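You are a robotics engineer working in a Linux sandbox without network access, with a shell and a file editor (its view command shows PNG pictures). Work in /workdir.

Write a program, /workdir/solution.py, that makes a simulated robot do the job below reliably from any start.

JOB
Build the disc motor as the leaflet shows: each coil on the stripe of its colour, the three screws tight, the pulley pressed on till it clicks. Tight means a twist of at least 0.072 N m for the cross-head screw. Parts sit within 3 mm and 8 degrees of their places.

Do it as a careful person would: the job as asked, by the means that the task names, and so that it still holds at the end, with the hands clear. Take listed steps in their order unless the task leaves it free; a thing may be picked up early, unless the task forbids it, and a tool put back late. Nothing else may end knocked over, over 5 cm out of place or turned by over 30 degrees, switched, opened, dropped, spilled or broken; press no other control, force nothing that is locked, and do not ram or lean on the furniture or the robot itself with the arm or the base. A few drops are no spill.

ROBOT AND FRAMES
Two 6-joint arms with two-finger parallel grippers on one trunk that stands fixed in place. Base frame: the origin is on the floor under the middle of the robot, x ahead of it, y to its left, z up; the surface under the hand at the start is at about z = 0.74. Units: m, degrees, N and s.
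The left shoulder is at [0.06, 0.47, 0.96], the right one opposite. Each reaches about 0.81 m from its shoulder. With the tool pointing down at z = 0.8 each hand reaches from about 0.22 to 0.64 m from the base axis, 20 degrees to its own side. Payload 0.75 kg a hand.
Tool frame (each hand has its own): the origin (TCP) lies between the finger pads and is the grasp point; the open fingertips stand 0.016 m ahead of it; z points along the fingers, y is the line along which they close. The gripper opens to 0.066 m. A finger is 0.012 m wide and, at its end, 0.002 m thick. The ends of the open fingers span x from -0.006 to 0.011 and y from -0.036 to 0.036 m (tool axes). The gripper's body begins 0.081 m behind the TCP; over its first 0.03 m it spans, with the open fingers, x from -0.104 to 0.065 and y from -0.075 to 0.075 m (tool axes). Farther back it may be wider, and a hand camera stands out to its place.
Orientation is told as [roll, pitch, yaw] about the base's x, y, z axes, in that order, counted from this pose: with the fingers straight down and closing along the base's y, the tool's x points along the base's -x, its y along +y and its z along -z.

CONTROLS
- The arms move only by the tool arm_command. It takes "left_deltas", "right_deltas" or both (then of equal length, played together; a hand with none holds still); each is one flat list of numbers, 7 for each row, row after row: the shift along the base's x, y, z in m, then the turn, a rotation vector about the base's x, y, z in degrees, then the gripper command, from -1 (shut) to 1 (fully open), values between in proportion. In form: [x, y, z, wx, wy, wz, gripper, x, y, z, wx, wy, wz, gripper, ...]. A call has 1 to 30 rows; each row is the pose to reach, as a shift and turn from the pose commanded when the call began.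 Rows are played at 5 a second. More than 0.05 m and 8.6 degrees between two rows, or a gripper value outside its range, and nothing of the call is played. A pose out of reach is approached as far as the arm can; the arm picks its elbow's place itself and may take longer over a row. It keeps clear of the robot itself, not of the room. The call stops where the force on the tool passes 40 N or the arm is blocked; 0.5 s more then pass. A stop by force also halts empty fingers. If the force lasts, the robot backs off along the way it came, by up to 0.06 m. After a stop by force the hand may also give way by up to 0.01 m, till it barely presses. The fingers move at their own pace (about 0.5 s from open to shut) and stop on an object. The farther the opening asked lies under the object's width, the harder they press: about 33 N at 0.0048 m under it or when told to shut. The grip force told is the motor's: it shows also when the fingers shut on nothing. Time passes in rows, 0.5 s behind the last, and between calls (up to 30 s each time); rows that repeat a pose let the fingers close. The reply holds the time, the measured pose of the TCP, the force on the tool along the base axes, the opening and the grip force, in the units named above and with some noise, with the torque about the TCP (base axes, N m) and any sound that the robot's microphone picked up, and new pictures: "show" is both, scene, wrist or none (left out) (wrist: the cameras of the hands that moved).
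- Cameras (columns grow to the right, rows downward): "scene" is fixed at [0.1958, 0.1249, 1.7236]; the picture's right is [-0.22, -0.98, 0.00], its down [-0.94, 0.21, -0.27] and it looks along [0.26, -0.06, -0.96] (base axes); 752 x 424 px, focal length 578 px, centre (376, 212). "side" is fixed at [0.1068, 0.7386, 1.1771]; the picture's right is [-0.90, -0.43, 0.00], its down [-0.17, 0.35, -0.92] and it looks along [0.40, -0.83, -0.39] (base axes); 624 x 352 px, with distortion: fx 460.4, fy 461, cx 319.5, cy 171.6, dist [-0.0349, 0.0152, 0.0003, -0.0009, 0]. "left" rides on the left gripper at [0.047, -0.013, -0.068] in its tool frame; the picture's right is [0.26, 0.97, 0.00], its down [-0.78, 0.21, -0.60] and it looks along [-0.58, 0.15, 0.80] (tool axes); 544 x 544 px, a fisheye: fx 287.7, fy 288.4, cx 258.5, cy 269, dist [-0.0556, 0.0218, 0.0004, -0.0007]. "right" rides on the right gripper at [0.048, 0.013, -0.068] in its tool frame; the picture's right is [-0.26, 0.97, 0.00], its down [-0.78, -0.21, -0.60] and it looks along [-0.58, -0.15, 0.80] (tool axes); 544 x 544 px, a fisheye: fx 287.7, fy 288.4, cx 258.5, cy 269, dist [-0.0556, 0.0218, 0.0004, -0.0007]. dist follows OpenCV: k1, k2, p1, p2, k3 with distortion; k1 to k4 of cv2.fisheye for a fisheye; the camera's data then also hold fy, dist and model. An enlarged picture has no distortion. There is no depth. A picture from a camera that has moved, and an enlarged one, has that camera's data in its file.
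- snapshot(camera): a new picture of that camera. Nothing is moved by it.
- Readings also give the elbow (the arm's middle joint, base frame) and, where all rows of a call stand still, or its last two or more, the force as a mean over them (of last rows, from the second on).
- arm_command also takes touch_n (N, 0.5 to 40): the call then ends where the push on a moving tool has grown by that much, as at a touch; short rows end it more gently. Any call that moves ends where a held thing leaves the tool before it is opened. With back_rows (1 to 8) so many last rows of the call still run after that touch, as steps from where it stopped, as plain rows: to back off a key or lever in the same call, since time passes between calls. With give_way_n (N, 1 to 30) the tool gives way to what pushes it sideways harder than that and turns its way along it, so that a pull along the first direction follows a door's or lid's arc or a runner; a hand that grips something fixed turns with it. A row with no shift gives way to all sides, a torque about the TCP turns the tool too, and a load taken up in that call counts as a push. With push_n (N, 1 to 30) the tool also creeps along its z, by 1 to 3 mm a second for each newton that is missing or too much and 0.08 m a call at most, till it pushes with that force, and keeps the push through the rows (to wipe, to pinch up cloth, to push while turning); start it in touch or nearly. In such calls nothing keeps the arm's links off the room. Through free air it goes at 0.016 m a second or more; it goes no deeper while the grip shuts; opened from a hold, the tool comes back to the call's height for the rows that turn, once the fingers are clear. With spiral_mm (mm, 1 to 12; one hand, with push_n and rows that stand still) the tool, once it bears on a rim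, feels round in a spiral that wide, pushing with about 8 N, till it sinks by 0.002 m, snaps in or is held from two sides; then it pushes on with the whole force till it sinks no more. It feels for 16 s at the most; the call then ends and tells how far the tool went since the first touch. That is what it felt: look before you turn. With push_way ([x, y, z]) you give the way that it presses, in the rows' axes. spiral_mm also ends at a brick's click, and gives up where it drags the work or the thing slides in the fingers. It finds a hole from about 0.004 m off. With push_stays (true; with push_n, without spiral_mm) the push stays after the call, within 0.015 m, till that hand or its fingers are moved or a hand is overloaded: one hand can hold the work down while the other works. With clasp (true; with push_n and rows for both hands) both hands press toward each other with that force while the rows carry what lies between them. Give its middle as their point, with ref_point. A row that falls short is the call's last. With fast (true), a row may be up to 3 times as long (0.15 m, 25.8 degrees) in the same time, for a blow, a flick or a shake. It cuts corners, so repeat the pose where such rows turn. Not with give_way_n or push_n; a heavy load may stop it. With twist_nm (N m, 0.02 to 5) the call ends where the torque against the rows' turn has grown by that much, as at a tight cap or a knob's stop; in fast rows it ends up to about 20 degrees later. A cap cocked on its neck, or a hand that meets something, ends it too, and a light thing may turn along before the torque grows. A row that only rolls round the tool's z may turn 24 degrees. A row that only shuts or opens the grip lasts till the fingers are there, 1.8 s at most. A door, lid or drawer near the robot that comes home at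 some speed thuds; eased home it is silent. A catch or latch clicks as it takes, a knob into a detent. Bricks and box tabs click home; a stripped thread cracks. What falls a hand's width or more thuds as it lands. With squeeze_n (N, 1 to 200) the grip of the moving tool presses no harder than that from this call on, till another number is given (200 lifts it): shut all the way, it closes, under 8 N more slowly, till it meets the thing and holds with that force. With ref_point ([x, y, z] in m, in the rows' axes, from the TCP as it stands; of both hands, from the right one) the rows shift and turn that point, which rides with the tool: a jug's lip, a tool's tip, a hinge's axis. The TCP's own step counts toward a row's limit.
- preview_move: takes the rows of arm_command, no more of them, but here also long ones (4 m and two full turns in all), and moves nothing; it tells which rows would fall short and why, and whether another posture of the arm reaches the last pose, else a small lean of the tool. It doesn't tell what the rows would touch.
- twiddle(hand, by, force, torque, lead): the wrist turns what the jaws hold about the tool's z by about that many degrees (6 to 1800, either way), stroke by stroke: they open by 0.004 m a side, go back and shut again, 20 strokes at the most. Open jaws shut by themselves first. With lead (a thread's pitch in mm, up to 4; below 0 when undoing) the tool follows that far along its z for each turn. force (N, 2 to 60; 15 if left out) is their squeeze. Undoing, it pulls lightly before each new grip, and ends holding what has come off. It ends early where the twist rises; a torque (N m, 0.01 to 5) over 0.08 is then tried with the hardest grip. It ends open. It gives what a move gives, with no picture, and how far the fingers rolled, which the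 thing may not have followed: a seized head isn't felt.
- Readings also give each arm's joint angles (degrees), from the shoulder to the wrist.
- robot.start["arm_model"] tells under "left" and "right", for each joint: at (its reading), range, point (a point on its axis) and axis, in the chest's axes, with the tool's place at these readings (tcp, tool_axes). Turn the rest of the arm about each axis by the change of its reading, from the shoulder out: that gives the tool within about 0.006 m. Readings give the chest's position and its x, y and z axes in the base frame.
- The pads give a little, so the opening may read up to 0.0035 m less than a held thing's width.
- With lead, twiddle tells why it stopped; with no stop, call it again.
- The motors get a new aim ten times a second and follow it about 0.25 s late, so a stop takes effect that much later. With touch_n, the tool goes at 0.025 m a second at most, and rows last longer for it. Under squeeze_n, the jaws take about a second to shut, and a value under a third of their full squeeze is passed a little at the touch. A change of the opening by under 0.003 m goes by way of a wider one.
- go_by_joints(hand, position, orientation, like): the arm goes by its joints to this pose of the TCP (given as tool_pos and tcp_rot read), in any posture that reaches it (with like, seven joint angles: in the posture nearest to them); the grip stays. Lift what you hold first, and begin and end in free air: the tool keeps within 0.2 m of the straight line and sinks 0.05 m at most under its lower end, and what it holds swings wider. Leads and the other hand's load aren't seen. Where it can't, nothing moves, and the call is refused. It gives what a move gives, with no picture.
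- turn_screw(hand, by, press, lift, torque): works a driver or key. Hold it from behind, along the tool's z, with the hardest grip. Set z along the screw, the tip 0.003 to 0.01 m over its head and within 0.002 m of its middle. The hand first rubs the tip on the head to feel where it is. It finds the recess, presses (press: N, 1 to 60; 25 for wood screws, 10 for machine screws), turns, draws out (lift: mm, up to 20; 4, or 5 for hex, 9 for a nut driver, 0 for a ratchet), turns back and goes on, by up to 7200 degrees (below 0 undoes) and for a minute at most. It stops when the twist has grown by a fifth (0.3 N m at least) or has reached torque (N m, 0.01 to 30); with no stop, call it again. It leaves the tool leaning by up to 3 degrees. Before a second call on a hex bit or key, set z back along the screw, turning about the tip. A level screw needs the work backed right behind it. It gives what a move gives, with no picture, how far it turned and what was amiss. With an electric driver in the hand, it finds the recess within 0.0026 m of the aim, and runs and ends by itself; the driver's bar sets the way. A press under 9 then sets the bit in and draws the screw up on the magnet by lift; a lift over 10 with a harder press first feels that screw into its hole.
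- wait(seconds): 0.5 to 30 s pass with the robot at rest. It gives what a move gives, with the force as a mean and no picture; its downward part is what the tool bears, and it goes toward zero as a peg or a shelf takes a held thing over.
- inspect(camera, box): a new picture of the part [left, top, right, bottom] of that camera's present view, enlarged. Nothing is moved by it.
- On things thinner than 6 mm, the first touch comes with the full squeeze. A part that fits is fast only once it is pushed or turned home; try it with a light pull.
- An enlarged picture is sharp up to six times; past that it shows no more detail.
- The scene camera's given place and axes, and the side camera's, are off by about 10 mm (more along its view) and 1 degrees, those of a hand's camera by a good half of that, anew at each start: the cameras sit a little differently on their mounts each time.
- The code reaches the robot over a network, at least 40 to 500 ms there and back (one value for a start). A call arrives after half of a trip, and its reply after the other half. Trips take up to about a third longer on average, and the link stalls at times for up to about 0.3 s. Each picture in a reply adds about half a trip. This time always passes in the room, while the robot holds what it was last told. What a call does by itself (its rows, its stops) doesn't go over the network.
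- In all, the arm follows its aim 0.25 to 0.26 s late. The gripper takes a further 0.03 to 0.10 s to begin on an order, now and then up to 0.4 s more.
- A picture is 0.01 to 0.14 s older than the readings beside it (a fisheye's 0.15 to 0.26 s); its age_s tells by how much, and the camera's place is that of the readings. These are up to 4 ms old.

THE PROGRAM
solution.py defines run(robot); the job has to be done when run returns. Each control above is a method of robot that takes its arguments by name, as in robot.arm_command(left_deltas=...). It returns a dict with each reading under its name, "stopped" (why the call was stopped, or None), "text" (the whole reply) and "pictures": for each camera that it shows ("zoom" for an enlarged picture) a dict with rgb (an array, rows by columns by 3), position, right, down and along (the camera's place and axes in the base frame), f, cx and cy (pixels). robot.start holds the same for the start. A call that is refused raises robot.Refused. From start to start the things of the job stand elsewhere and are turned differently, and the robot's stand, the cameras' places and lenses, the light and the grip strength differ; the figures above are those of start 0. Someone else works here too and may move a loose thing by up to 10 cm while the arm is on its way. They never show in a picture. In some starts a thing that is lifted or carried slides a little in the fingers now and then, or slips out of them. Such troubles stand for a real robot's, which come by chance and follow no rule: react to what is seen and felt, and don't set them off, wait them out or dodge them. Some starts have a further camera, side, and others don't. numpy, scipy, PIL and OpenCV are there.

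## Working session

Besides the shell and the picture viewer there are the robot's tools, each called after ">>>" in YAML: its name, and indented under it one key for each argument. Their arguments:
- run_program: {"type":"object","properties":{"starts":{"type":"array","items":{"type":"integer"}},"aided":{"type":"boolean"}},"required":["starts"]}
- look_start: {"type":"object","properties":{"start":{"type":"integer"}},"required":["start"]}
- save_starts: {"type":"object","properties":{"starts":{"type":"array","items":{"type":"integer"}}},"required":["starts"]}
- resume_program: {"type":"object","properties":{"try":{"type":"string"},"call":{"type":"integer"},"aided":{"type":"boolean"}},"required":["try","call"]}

Start 0 reads:
time_s: 0.0
left_tool_pos: [0.3589, 0.2131, 1.0167]
left_tcp_rot: [0.6, 0.6, -0.2]
left_wrist_force: [-1.0, -0.1, 0.0]
left_wrist_torque: [0.02, 0.02, 0.0]
left_finger_gap: 0.0661
left_finger_force: 0.1
left_joint angles: [40.7, 7.7, 0.0, 88.6, 0.0, 84.6, 40.5]
left_elbow: [0.1351, 0.406, 1.2496]
right_tool_pos: [0.3399, -0.0913, 0.9988]
right_tcp_rot: [-0.7, 0.5, 0.4]
right_wrist_force: [0.3, 0.4, 0.5]
right_wrist_torque: [0.0, -0.06, -0.01]
right_finger_gap: 0.0662
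right_finger_force: 0.1
right_joint angles: [53.5, 23.5, 0.0, 68.9, 0.0, 88.5, 53.1]
right_elbow: [0.1633, -0.3305, 1.2105]
chest position: [0.0001, -0.0001, 0.96]
chest axes: [[1.0, 0.0004, 0.0], [-0.0004, 1.0, 0.0], [0.0, 0.0, 1.0]]
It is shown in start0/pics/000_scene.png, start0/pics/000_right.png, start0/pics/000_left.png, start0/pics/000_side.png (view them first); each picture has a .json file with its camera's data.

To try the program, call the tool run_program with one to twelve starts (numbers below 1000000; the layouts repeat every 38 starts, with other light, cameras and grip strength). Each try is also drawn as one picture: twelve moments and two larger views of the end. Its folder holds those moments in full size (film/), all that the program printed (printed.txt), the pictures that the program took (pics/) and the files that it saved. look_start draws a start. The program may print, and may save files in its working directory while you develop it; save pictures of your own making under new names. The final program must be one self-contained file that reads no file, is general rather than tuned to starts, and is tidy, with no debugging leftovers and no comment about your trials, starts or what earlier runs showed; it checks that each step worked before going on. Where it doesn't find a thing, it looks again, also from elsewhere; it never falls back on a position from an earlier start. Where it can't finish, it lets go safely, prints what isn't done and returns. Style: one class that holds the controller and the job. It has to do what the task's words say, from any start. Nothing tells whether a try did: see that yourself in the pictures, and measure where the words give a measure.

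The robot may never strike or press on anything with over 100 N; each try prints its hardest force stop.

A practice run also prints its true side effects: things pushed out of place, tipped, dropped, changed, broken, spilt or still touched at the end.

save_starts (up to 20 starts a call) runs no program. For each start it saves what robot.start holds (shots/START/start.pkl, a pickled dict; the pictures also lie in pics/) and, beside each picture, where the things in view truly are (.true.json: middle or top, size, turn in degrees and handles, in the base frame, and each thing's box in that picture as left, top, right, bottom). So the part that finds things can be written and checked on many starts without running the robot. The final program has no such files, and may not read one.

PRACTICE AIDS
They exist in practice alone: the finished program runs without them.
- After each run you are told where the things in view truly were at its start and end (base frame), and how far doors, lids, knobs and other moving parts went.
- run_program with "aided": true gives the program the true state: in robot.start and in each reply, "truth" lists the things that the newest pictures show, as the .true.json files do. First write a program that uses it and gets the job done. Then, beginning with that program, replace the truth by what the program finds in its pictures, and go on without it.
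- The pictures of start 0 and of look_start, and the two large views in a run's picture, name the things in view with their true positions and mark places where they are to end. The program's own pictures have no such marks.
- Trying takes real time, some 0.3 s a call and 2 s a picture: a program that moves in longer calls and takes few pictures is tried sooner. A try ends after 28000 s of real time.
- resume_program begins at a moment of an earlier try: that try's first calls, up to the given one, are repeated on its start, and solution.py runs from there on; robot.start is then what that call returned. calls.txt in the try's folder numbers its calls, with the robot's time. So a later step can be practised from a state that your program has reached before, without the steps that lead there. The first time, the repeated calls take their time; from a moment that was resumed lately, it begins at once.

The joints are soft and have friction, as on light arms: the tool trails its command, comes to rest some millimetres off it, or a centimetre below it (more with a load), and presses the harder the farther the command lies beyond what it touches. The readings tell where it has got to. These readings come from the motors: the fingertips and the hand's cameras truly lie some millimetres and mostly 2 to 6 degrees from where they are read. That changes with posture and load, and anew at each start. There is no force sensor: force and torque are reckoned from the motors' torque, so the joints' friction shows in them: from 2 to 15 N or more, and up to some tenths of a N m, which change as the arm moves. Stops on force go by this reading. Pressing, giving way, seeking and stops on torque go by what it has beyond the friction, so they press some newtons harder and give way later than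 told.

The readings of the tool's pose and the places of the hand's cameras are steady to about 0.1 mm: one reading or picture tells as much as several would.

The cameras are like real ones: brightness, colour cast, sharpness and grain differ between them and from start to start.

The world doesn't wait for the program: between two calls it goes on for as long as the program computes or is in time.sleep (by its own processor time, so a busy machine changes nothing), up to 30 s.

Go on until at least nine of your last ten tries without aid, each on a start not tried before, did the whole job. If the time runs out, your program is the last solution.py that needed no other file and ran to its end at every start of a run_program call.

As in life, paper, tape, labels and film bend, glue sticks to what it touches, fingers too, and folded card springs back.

```bash
cd /workdir; ls -laR . | head -50; cat start0/pics/*.json; nproc; free -g; python3 -V
```

```text
.:
total 16
drwxr-xr-x  4 agent agent 4096 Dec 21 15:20 .
drwxr-xr-x 22 root  root  4096 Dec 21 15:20 ..
drwxr-xr-x  2 agent agent 4096 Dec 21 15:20 pics
drwxr-xr-x  3 agent agent 4096 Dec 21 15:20 start0

./pics:
total 8
drwxr-xr-x 2 agent agent 4096 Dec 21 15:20 .
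drwxr-xr-x 4 agent agent 4096 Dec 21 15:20 ..

./start0:
total 12
drwxr-xr-x 3 agent agent 4096 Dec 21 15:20 .
drwxr-xr-x 4 agent agent 4096 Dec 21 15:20 ..
drwxr-xr-x 2 agent agent 4096 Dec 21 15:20 pics

./start0/pics:
total 1476
drwxr-xr-x 2 agent agent   4096 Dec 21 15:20 .
drwxr-xr-x 3 agent agent   4096 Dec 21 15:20 ..
-rw-r--r-- 1 agent agent    273 Jan  1  1970 000_left.json
-rw-r--r-- 1 agent agent 368326 Jan  1  1970 000_left.png
-rw-r--r-- 1 agent agent    277 Jan  1  1970 000_right.json
-rw-r--r-- 1 agent agent 371754 Jan  1  1970 000_right.png
-rw-r--r-- 1 agent agent    197 Jan  1  1970 000_scene.json
-rw-r--r-- 1 agent agent 429855 Jan  1  1970 000_scene.png
-rw-r--r-- 1 agent agent    276 Jan  1  1970 000_side.json
-rw-r--r-- 1 agent agent 314201 Jan  1  1970 000_side.png
{"position": [0.3127, 0.2001, 1.0843], "right": [-0.2543, 0.967, 0.0131], "down": [0.7833, 0.198, 0.5892], "along": [0.5673, 0.1601, -0.8078], "f": 287.7, "cx": 258.5, "cy": 269.0, "fy": 288.4, "dist": [-0.0556, 0.0218, 0.0004, -0.0007], "model": "fisheye", "age_s": 0.215}{"position": [0.2931, -0.079, 1.0674], "right": [0.2491, 0.9683, -0.0154], "down": [0.7837, -0.1923, 0.5906], "along": [0.5689, -0.1593, -0.8069], "f": 287.7, "cx": 258.5, "cy": 269.0, "fy": 288.4, "dist": [-0.0556, 0.0218, 0.0004, -0.0007], "model": "fisheye", "age_s": 0.227}{"position": [0.1958, 0.1249, 1.7236], "right": [-0.2156, -0.9765, 0.0], "down": [-0.94, 0.2075, -0.2708], "along": [0.2644, -0.0584, -0.9626], "f": 577.6, "cx": 376.0, "cy": 212.0, "age_s": 0.109}{"position": [0.1068, 0.7386, 1.1771], "right": [-0.9014, -0.4329, 0.0], "down": [-0.1681, 0.35, -0.9216], "along": [0.3989, -0.8307, -0.3882], "f": 460.4, "cx": 319.5, "cy": 171.6, "fy": 461.0, "dist": [-0.0349, 0.0152, 0.0003, -0.0009, 0], "model": "radial",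 "age_s": 0.096}2
               total        used        free      shared  buff/cache   available
Mem:               3           0           3           0           0           3
Swap:              0           0           0
Python 3.13.15
```

View /workdir/start0/pics/000_scene.png

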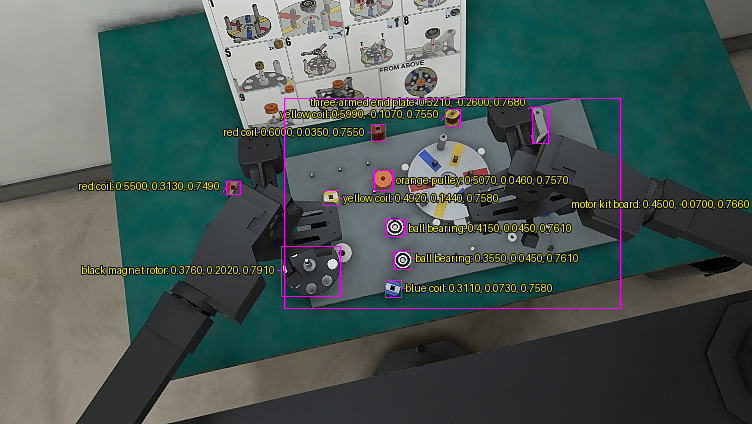

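View /workdir/start0/pics/000_right.png

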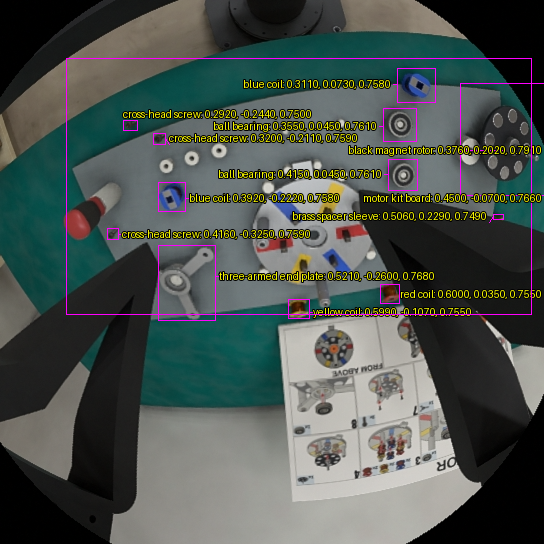

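View /workdir/start0/pics/000_left.png

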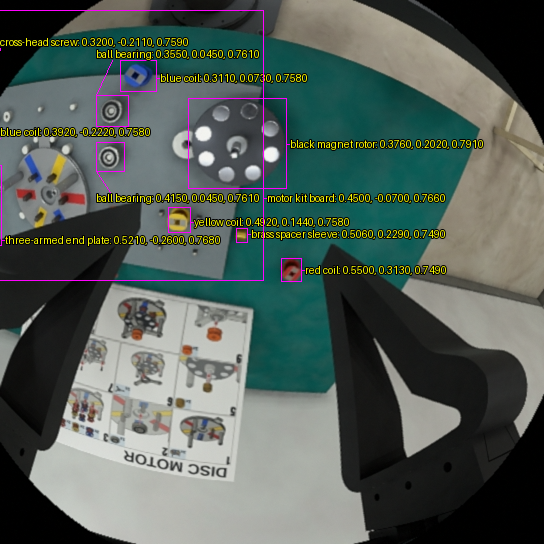

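View /workdir/start0/pics/000_side.png

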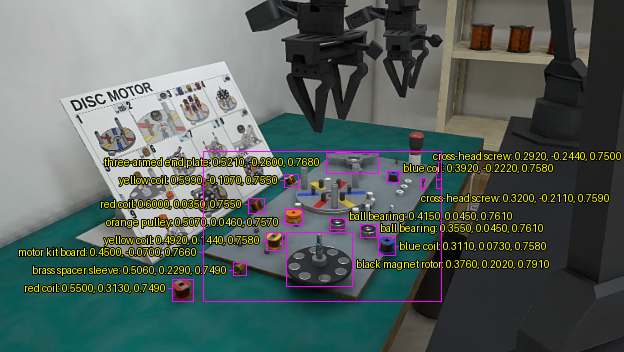

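>>> save_starts:
  starts: [0,1,2,3,4,5,6,7,8,9,10,11,12,13,14,15,16,17,18,19]

```text
shots/0: start.pkl, pics/000_scene.true.json, pics/000_right.true.json, pics/000_left.true.json, pics/000_side.true.json
shots/1: start.pkl, pics/000_scene.true.json, pics/000_right.true.json, pics/000_left.true.json, pics/000_side.true.json
shots/2: start.pkl, pics/000_scene.true.json, pics/000_right.true.json, pics/000_left.true.json, pics/000_side.true.json
shots/3: start.pkl, pics/000_scene.true.json, pics/000_right.true.json, pics/000_left.true.json, pics/000_side.true.json
shots/4: start.pkl, pics/000_scene.true.json, pics/000_right.true.json, pics/000_left.true.json, pics/000_side.true.json
shots/5: start.pkl, pics/000_scene.true.json, pics/000_right.true.json, pics/000_left.true.json, pics/000_side.true.json
shots/6: start.pkl, pics/000_scene.true.json, pics/000_right.true.json, pics/000_left.true.json, pics/000_side.true.json
shots/7: start.pkl, pics/000_scene.true.json, pics/000_right.true.json, pics/000_left.true.json, pics/000_side.true.json
shots/8: start.pkl, pics/000_scene.true.json, pics/000_right.true.json, pics/000_left.true.json, pics/000_side.true.json
shots/9: start.pkl, pics/000_scene.true.json, pics/000_right.true.json, pics/000_left.true.json, pics/000_side.true.json
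shots/10: start.pkl, pics/000_scene.true.json, pics/000_right.true.json, pics/000_left.true.json, pics/000_side.true.json
shots/11: start.pkl, pics/000_scene.true.json, pics/000_right.true.json, pics/000_left.true.json, pics/000_side.true.json
shots/12: start.pkl, pics/000_scene.true.json, pics/000_right.true.json, pics/000_left.true.json, pics/000_side.true.json
shots/13: start.pkl, pics/000_scene.true.json, pics/000_right.true.json, pics/000_left.true.json, pics/000_side.true.json
shots/14: start.pkl, pics/000_scene.true.json, pics/000_right.true.json, pics/000_left.true.json, pics/000_side.true.json
shots/15: start.pkl, pics/000_scene.true.json, pics/000_right.true.json, pics/000_left.true.json, pics/000_side.true.json
shots/16: start.pkl, pics/000_scene.true.json, pics/000_right.true.json, pics/000_left.true.json, pics/000_side.true.json
shots/17: start.pkl, pics/000_scene.true.json, pics/000_right.true.json, pics/000_left.true.json, pics/000_side.true.json
shots/18: start.pkl, pics/000_scene.true.json, pics/000_right.true.json, pics/000_left.true.json, pics/000_side.true.json
shots/19: start.pkl, pics/000_scene.true.json, pics/000_right.true.json, pics/000_left.true.json, pics/000_side.true.json
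```

```bash
cd /workdir; cat > solution.py <<'E'
import numpy as np, pickle
from PIL import Image
def run(robot):
    s=robot.start
    print(s.keys())
    print(s['text'])
    print(s['arm_model'])
    print(s.get('truth'))
    print([a for a in dir(robot)])
    for i,b in enumerate([[40,70,300,270],[60,85,160,160],[110,85,210,160],[150,80,250,155],[80,130,180,205],[130,120,230,195],[180,110,280,185],[110,180,210,255],[160,160,260,235],[210,140,310,215]]):
        r=robot.inspect(camera='side',box=b)
        print(r['text'])
    for b in [[200,0,480,140],[200,0,300,75],[270,0,370,75],[330,0,430,75],[380,0,480,75],[220,60,320,135],[290,50,390,125],[370,40,470,115]]:
        r=robot.inspect(camera='scene',box=b)
    for b in [[30,280,260,500],[270,310,500,510]]:
        r=robot.inspect(camera='left',box=b)
        r=robot.inspect(camera='right',box=b)
    print({k:(v if k!='rgb' else v.shape) for k,v in r['pictures']['zoom'].items()})
E
```

```text
(no output)
```

>>> run_program:
  starts: [0]
  aided: true

```text
start 0: the program ran to its end; ended at 3 s after 22 calls; force stops 0; side effects: none; picture: runs/002_start0/film.png
truly, at the start (base frame, m): red coil middle [0.55, 0.313, 0.749], turned 163.0 degrees; yellow coil middle [0.492, 0.144, 0.758], turned -88.0 degrees; blue coil middle [0.392, -0.222, 0.758], turned -176.0 degrees; red coil middle [0.6, 0.035, 0.755], turned -7.0 degrees; yellow coil middle [0.599, -0.107, 0.755], turned 131.0 degrees; blue coil middle [0.311, 0.073, 0.758], turned 60.0 degrees; ball bearing middle [0.415, 0.045, 0.761], turned -90.0 degrees; ball bearing middle [0.355, 0.045, 0.761], turned -90.0 degrees; black magnet rotor middle [0.376, 0.202, 0.791], turned 127.0 degrees; brass spacer sleeve middle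 [0.506, 0.229, 0.749], turned -176.0 degrees; three-armed end plate middle [0.521, -0.26, 0.768], turned -90.0 degrees; cross-head screw middle [0.416, -0.325, 0.759], turned 27.0 degrees; cross-head screw middle [0.32, -0.211, 0.759], turned 21.0 degrees; cross-head screw middle [0.292, -0.244, 0.75], turned 2.0 degrees; orange pulley middle [0.507, 0.046, 0.757], turned -35.0 degrees; motor kit board middle [0.45, -0.07, 0.766], turned -90.0 degrees
truly, at the end (base frame, m): red coil middle [0.55, 0.313, 0.749], turned 163.0 degrees; yellow coil middle [0.492, 0.144, 0.758], turned -88.0 degrees; blue coil middle [0.392, -0.222, 0.758], turned -176.0 degrees; red coil middle [0.6, 0.035, 0.755], turned -7.0 degrees; yellow coil middle [0.599, -0.107, 0.755], turned 131.0 degrees; blue coil middle [0.311, 0.073, 0.758], turned 60.0 degrees; ball bearing middle [0.415, 0.045, 0.761], turned -90.0 degrees; ball bearing middle [0.355, 0.045, 0.761], turned -90.0 degrees; black magnet rotor middle [0.376, 0.202, 0.791], turned 127.0 degrees; brass spacer sleeve middle [0.506, 0.229, 0.749], turned -176.0 degrees; three-armed end plate middle [0.521, -0.26, 0.768], turned -90.0 degrees; cross-head screw middle [0.416, -0.325, 0.759], turned 27.0 degrees; cross-head screw middle [0.32, -0.211, 0.759], turned 21.0 degrees; cross-head screw middle [0.292, -0.244, 0.75], turned 2.0 degrees; orange pulley middle [0.507, 0.046, 0.757], turned -35.0 degrees; motor kit board middle [0.45, -0.07, 0.766], turned -90.0 degrees
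'name': 'ball bearing', 'centre': [0.355, 0.045, 0.761], 'size': [0.03, 0.03, 0.009], 'yaw': -90.0, 'tilt': 0, 'foot_top_z': [0.757, 0.766]}, {'name': 'black magnet rotor', 'centre': [0.376, 0.202, 0.791], 'size': [0.1, 0.1, 0.083], 'yaw': 127.0, 'tilt': 0, 'foot_top_z': [0.749, 0.833]}, {'name': 'brass spacer sleeve', 'centre': [0.506, 0.229, 0.749], 'size': [0.018, 0.018, 0.013], 'yaw': -176.0, 'tilt': 90, 'foot_top_z': [0.738, 0.76]}, {'name': 'three-armed end plate', 'centre': [0.521, -0.26, 0.768], 'size': [0.131, 0.117, 0.01], 'yaw': -90.0, 'tilt': 0, 'foot_top_z': [0.763, 0.773]}, {'name': 'cross-head screw', 'centre': [0.416, -0.325, 0.759], 'size': [0.009, 0.009, 0.02], 'yaw': 27.0, 'tilt': 0, 'foot_top_z': [0.749, 0.769]}, {'name': 'cross-head screw', 'centre': [0.32, -0.211, 0.759], 'size': [0.009, 0.009, 0.02], 'yaw': 21.0, 'tilt': 0, 'foot_top_z': [0.749, 0.769]}, {'name': 'cross-head screw', 'centre': [0.292, -0.244, 0.75], 'size': [0.009, 0.009, 0.02], 'yaw': 2.0, 'tilt': 0, 'foot_top_z': [0.74, 0.76]}, {'name': 'orange pulley', 'centre': [0.507, 0.046, 0.757], 'size': [0.032, 0.032, 0.016], 'yaw': -35.0, 'tilt': 0, 'foot_top_z': [0.749, 0.765]}, {'name': 'motor kit board', 'centre': [0.45, -0.07, 0.766], 'size': [0.57, 0.28, 0.052], 'yaw': -90.0, 'tilt': 0, 'foot_top_z': [0.74, 0.792]}]
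['Refused', '__class__', '__delattr__', '__dict__', '__dir__', '__doc__', '__eq__', '__firstlineno__', '__format__', '__ge__', '__getattr__', '__getattribute__', '__getstate__', '__gt__', '__hash__', '__init__', '__init_subclass__', '__le__', '__lt__', '__module__', '__ne__', '__new__', '__reduce__', '__reduce_ex__', '__repr__', '__setattr__', '__sizeof__', '__static_attributes__', '__str__', '__subclasshook__', '__weakref__', '_answer', '_n', 'start']
1.73 times; it has an f, cx and cy of its own
4.62 times; it has an f, cx and cy of its own
4.64 times; it has an f, cx and cy of its own
4.64 times; it has an f, cx and cy of its own
4.64 times; it has an f, cx and cy of its own
4.65 times; it has an f, cx and cy of its own
4.66 times; it has an f, cx and cy of its own
4.64 times; it has an f, cx and cy of its own
4.66 times; it has an f, cx and cy of its own
4.67 times; it has an f, cx and cy of its own
{'position': array([ 0.2931, -0.0791,  1.0675]), 'right': array([ 0.2496,  0.9682, -0.0154]), 'down': array([ 0.7836, -0.1927,  0.5906]), 'along': array([ 0.5689, -0.1595, -0.8068]), 'f': 258.5, 'cx': -10.6, 'cy': -10.6, 'age_s': 0.235, 'rgb': (544, 544, 3)}
```

```bash
cd /workdir; ls -R runs | head -80; cut -c1-2500 runs/002_start0/printed.txt | head -30; cat runs/002_start0/calls.txt; cat shots/0/pics/000_scene.true.json; pip list 2>/dev/null
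```

```text
runs:
002_start0

runs/002_start0:
calls.txt
film
film.png
pics
printed.txt
solution.py

runs/002_start0/film:
00_0s.png
01_0s.png
02_0s.png
03_0s.png
04_0s.png
05_0s.png
06_3s.png
07_3s.png
08_3s.png
09_3s.png
10_3s.png
11_3s.png

runs/002_start0/pics:
000_left.json
000_left.png
000_right.json
000_right.png
000_scene.json
000_scene.png
000_side.json
000_side.png
001_zoom.json
001_zoom.png
002_zoom.json
002_zoom.png
003_zoom.json
003_zoom.png
004_zoom.json
004_zoom.png
005_zoom.json
005_zoom.png
006_zoom.json
006_zoom.png
007_zoom.json
007_zoom.png
008_zoom.json
008_zoom.png
009_zoom.json
009_zoom.png
010_zoom.json
010_zoom.png
011_zoom.json
011_zoom.png
012_zoom.json
012_zoom.png
013_zoom.json
013_zoom.png
014_zoom.json
014_zoom.png
015_zoom.json
015_zoom.png
016_zoom.json
016_zoom.png
017_zoom.json
017_zoom.png
018_zoom.json
018_zoom.png
019_zoom.json
019_zoom.png
020_zoom.json
020_zoom.png
021_zoom.json
021_zoom.png
022_zoom.json
022_zoom.png
dict_keys(['stopped', 'text', 'time_s', 'left_tool_pos', 'left_tcp_rot', 'left_wrist_force', 'left_wrist_torque', 'left_finger_gap', 'left_finger_force', 'left_joint angles', 'left_elbow', 'right_tool_pos', 'right_tcp_rot', 'right_wrist_force', 'right_wrist_torque', 'right_finger_gap', 'right_finger_force', 'right_joint angles', 'right_elbow', 'chest position', 'chest axes', 'truth', 'pictures', 'arm_model'])
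time_s: 0.0
left_tool_pos: [0.3589, 0.2131, 1.0167]
left_tcp_rot: [0.6, 0.6, -0.2]
left_wrist_force: [-1.0, -0.1, 0.0]
left_wrist_torque: [0.02, 0.02, 0.0]
left_finger_gap: 0.0661
left_finger_force: 0.1
left_joint angles: [40.7, 7.7, 0.0, 88.6, 0.0, 84.6, 40.5]
left_elbow: [0.1351, 0.406, 1.2496]
right_tool_pos: [0.3399, -0.0913, 0.9988]
right_tcp_rot: [-0.7, 0.5, 0.4]
right_wrist_force: [0.3, 0.4, 0.5]
right_wrist_torque: [0.0, -0.06, -0.01]
right_finger_gap: 0.0662
right_finger_force: 0.1
right_joint angles: [53.5, 23.5, 0.0, 68.9, 0.0, 88.5, 53.1]
right_elbow: [0.1633, -0.3305, 1.2105]
chest position: [0.0001, -0.0001, 0.96]
chest axes: [[1.0, 0.0004, 0.0], [-0.0004, 1.0, 0.0], [0.0, 0.0, 1.0]]
{'left': {'at': [40.69, 7.69, 0.0, 88.58, -0.03, 84.62, 40.47], 'range': [[-175.0, 175.0], [-104.0, 70.0], [0.0, 0.0], [2.0, 178.0], [-175.0, 175.0], [-105.0, 126.0], [-175.0, 175.0]], 'point': [[0.06, 0.47, -0.0481], [0.06, 0.47, 0.0], [0.06, 0.47, 0.0], [0.1352, 0.4054, 0.2893], [0.2859, 0.2757, 0.2675], [0.3613, 0.2109, 0.2566], [0.3601, 0.212, 0.1519]], 'axis': [[0.0, 0.0, -1.0], [0.652, 0.7582, 0.0], [0.0, 0.0, 0.0], [0.652, 0.7582, 0.0], [-0.7537, 0.6481, 0.1092], [0.652, 0.7582, 0.0005], [0.0114, -0.0105, 0.9999]], 'slides': [False, False, False, False, False, False, False], 'tcp': [0.3591, 0.213, 0.0569], 'tool_axes': [[-0.9999, 0.0031, 0.0107], [0.0032, 0.9999, 0.0104], [-0.0106, 0.0105, -0.9999]]}, 'right': {'at': [53.51, 23.48, 0.0, 68.94, 0.04, 88.51, 53.13], 'range': [[-175.0, 175.0], [-104.0, 70.0], [0.0, 0.0], [2.0, 178.0], [-175.0, 175.0], [-105.0, 126.0], [-175.0, 175.0]], 'point': [[0.06, -0.47, -0.048], [0.06, -0.47, 0.0], [0.06, -0.47, 0.0], [0.1636, -0.33, 0.2514], [0.2824, -0.1693, 0.243], [0.3418, -0.089, 0.2388], [0.3407, -0.0904, 0.134]], 'axis': [[0.0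, 0.0, 1.0], [-0.8039, 0.5947, 0.0], [0.0, 0.0, 0.0], [-0.8039, 0.5947, 0.0], [0.5942, 0.8032, -0.0422], [-0.8039, 0.5947, 0.0008], [-0.0103, -0.0126, -0.9999]], 'slides': [False, False, False, False, False, False, False], 'tcp': [0.3398, -0.0916, 0.039], 'tool_axes': [[-0.9999, -0.0057, 0.0096], [-0.0058, 0.9999, -0.0126], [-0.0095, -0.0126, -0.9999]]}}
[{'name': 'red coil', 'centre': [0.55, 0.313, 0.749], 'size': [0.026, 0.024, 0.019], 'yaw': 163.0, 'tilt': 0, 'foot_top_z': [0.74, 0.759]}, {'name': 'yellow coil', 'centre': [0.492, 0.144, 0.758], 'size': [0.026, 0.024, 0.019], 'yaw': -88.0, 'tilt': 0, 'foot_top_z': [0.749, 0.768]}, {'name': 'blue coil', 'centre': [0.392, -0.222, 0.758], 'size': [0.026, 0.024, 0.019], 'yaw': -176.0, 'tilt': 0, 'foot_top_z': [0.749, 0.768]}, {'name': 'red coil', 'centre': [0.6, 0.035, 0.755], 'size': [0.026, 0.024, 0.019], 'yaw': -7.0, 'tilt': 27, 'foot_top_z': [0.74, 0.77]}, {'name': 'yellow coil', 'centre': [0.599, -0.107, 0.755], 'size': [0.026, 0.024, 0.019], 'yaw': 131.0, 'tilt': 29, 'foot_top_z': [0.738, 0.772]}, {'name': 'blue coil', 'centre': [0.311, 0.073, 0.758], 'size': [0.026, 0.024, 0.019], 'yaw': 60.0, 'tilt': 0, 'foot_top_z': [0.749, 0.768]}, {'name': 'ball bearing', 'centre': [0.415, 0.045, 0.761], 'size': [0.03, 0.03, 0.009], 'yaw': -90.0, 'tilt': 0, 'foot_top_z': [0.757, 0.766]}, {'name': 'ball bearing', 'centre': [0.355, 0.045, 0.761], 'size': [0.03, 0.03, 0.009], 'yaw': -90.0, 'tilt': 0, 'foot_top_z': [0.757, 0.766]}, {'name': 'black magnet rotor', 'centre': [0.376, 0.202, 0.791], 'size': [0.1, 0.1, 0.083], 'yaw': 127.0, 'tilt': 0, 'foot_top_z': [0.749, 0.833]}, {'name': 'brass spacer sleeve', 'centre': [0.506, 0.229, 0.749], 'size': [0.018, 0.018, 0.013], 'yaw': -176.0, 'tilt': 90, 'foot_top_z': [0.738, 0.76]}, {'name':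 'three-armed end plate', 'centre': [0.521, -0.26, 0.768], 'size': [0.131, 0.117, 0.01], 'yaw': -90.0, 'tilt': 0, 'foot_top_z': [0.763, 0.773]}, {'name': 'cross-head screw', 'centre': [0.416, -0.325, 0.759], 'size': [0.009, 0.009, 0.02], 'yaw': 27.0, 'tilt': 0, 'foot_top_z': [0.749, 0.769]}, {'name': 'cross-head screw', 'centre': [0.32, -0.211, 0.759], 'size': [0.009, 0.009, 0.02], 'yaw': 21.0, 'tilt': 0, 'foot_top_z': [0.749, 0.769]}, {'name': 'cross-head screw', 'centre': [0.292, -0.244, 0.75], 'size': [0.009, 0.009, 0.02], 'yaw': 2.0, 'tilt': 0, 'foot_top_z': [0.74, 0.76]}, {'name': 'orange pulley', 'centre': [0.507, 0.046, 0.757], 'size': [0.032, 0.032, 0.016], 'yaw': -35.0, 'tilt': 0, 'foot_top_z': [0.749, 0.765]}, {'name': 'motor kit board', 'centre': [0.45, -0.07, 0.766], 'size': [0.57, 0.28, 0.052], 'yaw': -90.0, 'tilt': 0, 'foot_top_z': [0.74, 0.792]}]
['Refused', '__class__', '__delattr__', '__dict__', '__dir__', '__doc__', '__eq__', '__firstlineno__', '__format__', '__ge__', '__getattr__', '__getattribute__', '__getstate__', '__gt__', '__hash__', '__init__', '__init_subclass__', '__le__', '__lt__', '__module__', '__ne__', '__new__', '__reduce__', '__reduce_ex__', '__repr__', '__setattr__', '__sizeof__', '__static_attributes__', '__str__', '__subclasshook__', '__weakref__', '_answer', '_n', 'start']
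1.73 times; it has an f, cx and cy of its own
4.62 times; it has an f, cx and cy of its own
4.64 times; it has an f, cx and cy of its own
4.64 times; it has an f, cx and cy of its own
4.64 times; it has an f, cx and cy of its own
4.65 times; it has an f, cx and cy of its own
4.66 times; it has an f, cx and cy of its own
1 0.1 s inspect
2 0.2 s inspect
3 0.4 s inspect
4 0.5 s inspect
5 0.6 s inspect
6 0.7 s inspect
7 0.8 s inspect
8 0.9 s inspect
9 1.1 s inspect
10 1.2 s inspect
11 1.3 s inspect
12 1.4 s inspect
13 1.6 s inspect
14 1.7 s inspect
15 1.8 s inspect
16 1.9 s inspect
17 2.0 s inspect
18 2.2 s inspect
19 2.3 s inspect
20 2.4 s inspect
21 2.5 s inspect
22 2.7 s inspect
{"time_s": 0.0, "things": [{"name": "red coil", "centre": [0.55, 0.313, 0.749], "size": [0.026, 0.024, 0.019], "yaw": 163.0, "tilt": 0, "foot_top_z": [0.74, 0.759], "box": [226, 181, 240, 194]}, {"name": "yellow coil", "centre": [0.492, 0.144, 0.758], "size": [0.026, 0.024, 0.019], "yaw": -88.0, "tilt": 0, "foot_top_z": [0.749, 0.768], "box": [323, 190, 339, 205]}, {"name": "blue coil", "centre": [0.392, -0.222, 0.758], "size": [0.026, 0.024, 0.019], "yaw": -176.0, "tilt": 0, "foot_top_z": [0.749, 0.768]}, {"name": "red coil", "centre": [0.6, 0.035, 0.755], "size": [0.026, 0.024, 0.019], "yaw": -7.0, "tilt": 27, "foot_top_z": [0.74, 0.77], "box": [371, 124, 385, 141]}, {"name": "yellow coil", "centre": [0.599, -0.107, 0.755], "size": [0.026, 0.024, 0.019], "yaw": 131.0, "tilt": 29, "foot_top_z": [0.738, 0.772], "box": [445, 109, 460, 126]}, {"name": "blue coil", "centre": [0.311, 0.073, 0.758], "size": [0.026, 0.024, 0.019], "yaw": 60.0, "tilt": 0, "foot_top_z": [0.749, 0.768], "box": [385, 280, 401, 297]}, {"name": "ball bearing", "centre": [0.415, 0.045, 0.761], "size": [0.03, 0.03, 0.009], "yaw":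 -90.0, "tilt": 0, "foot_top_z": [0.757, 0.766], "box": [386, 219, 404, 236]}, {"name": "ball bearing", "centre": [0.355, 0.045, 0.761], "size": [0.03, 0.03, 0.009], "yaw": -90.0, "tilt": 0, "foot_top_z": [0.757, 0.766], "box": [394, 251, 411, 269]}, {"name": "black magnet rotor", "centre": [0.376, 0.202, 0.791], "size": [0.1, 0.1, 0.083], "yaw": 127.0, "tilt": 0, "foot_top_z": [0.749, 0.833], "box": [281, 246, 340, 296]}, {"name": "brass spacer sleeve", "centre": [0.506, 0.229, 0.749], "size": [0.018, 0.018, 0.013], "yaw": -176.0, "tilt": 90, "foot_top_z": [0.738, 0.76]}, {"name": "three-armed end plate", "centre": [0.521, -0.26, 0.768], "size": [0.131, 0.117, 0.01], "yaw": -90.0, "tilt": 0, "foot_top_z": [0.763, 0.773], "box": [532, 107, 548, 143]}, {"name": "cross-head screw", "centre": [0.416, -0.325, 0.759], "size": [0.009, 0.009, 0.02], "yaw": 27.0, "tilt": 0, "foot_top_z": [0.749, 0.769]}, {"name": "cross-head screw", "centre": [0.32, -0.211, 0.759], "size": [0.009, 0.009, 0.02], "yaw": 21.0, "tilt": 0, "foot_top_z": [0.749, 0.769]}, {"name": "cross-head screw", "centre": [0.292, -0.244, 0.75], "size": [0.009, 0.009, 0.02], "yaw": 2.0, "tilt": 0, "foot_top_z": [0.74, 0.76]}, {"name": "orange pulley", "centre": [0.507, 0.046, 0.757], "size": [0.032, 0.032, 0.016], "yaw": -35.0, "tilt": 0, "foot_top_z": [0.749, 0.765], "box": [374, 170, 392, 190]}, {"name": "motor kit board", "centre": [0.45, -0.07, 0.766], "size": [0.57, 0.28, 0.052], "yaw": -90.0, "tilt": 0, "foot_top_z": [0.74, 0.792], "box": [284, 98, 620, 308]}]}
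```

View /workdir/runs/002_start0/pics/001_zoom.png

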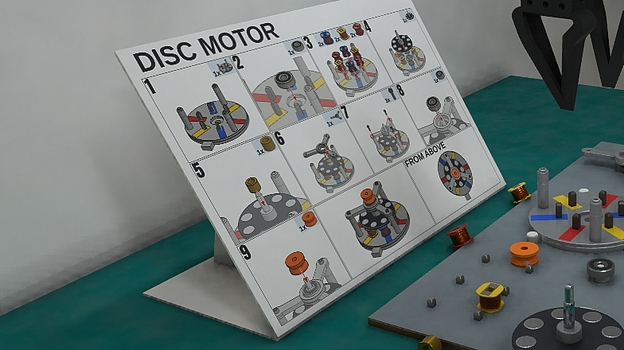

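View /workdir/runs/002_start0/pics/011_zoom.png

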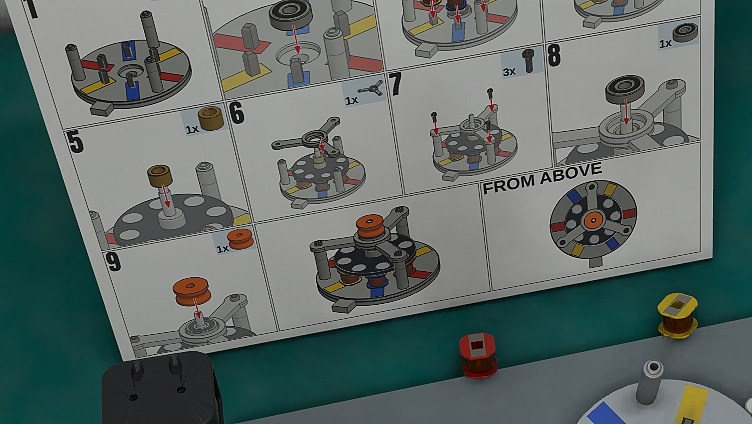

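View /workdir/runs/002_start0/pics/019_zoom.png

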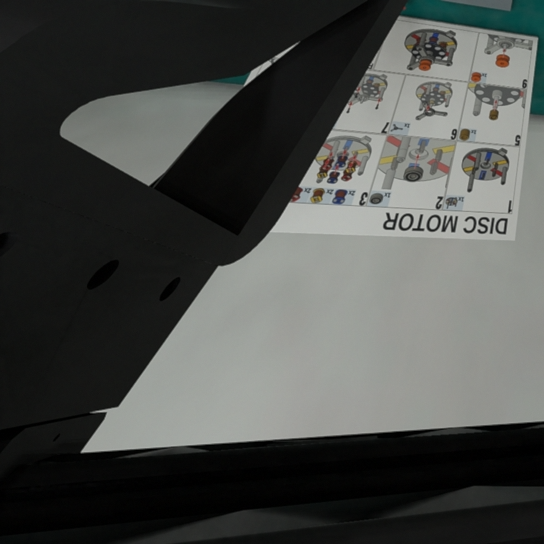

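View /workdir/runs/002_start0/film.png

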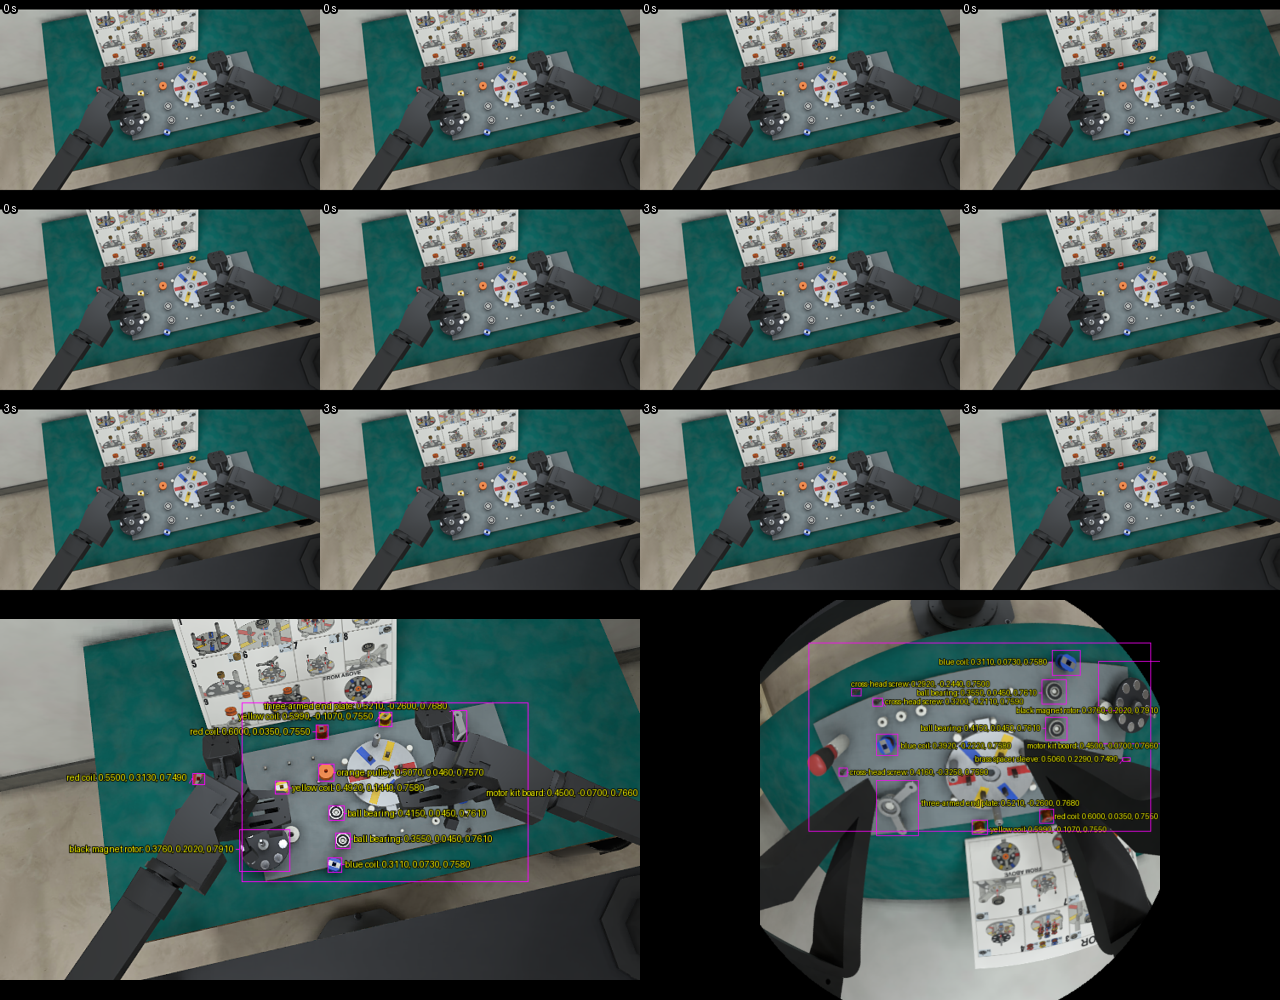

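>>> save_starts:
  starts: [20,21,22,23,24,25]

```text
shots/20: start.pkl, pics/000_scene.true.json, pics/000_right.true.json, pics/000_left.true.json, pics/000_side.true.json
shots/21: start.pkl, pics/000_scene.true.json, pics/000_right.true.json, pics/000_left.true.json, pics/000_side.true.json
shots/22: start.pkl, pics/000_scene.true.json, pics/000_right.true.json, pics/000_left.true.json, pics/000_side.true.json
shots/23: start.pkl, pics/000_scene.true.json, pics/000_right.true.json, pics/000_left.true.json, pics/000_side.true.json
shots/24: start.pkl, pics/000_scene.true.json, pics/000_right.true.json, pics/000_left.true.json, pics/000_side.true.json
shots/25: start.pkl, pics/000_scene.true.json, pics/000_right.true.json, pics/000_left.true.json, pics/000_side.true.json
```

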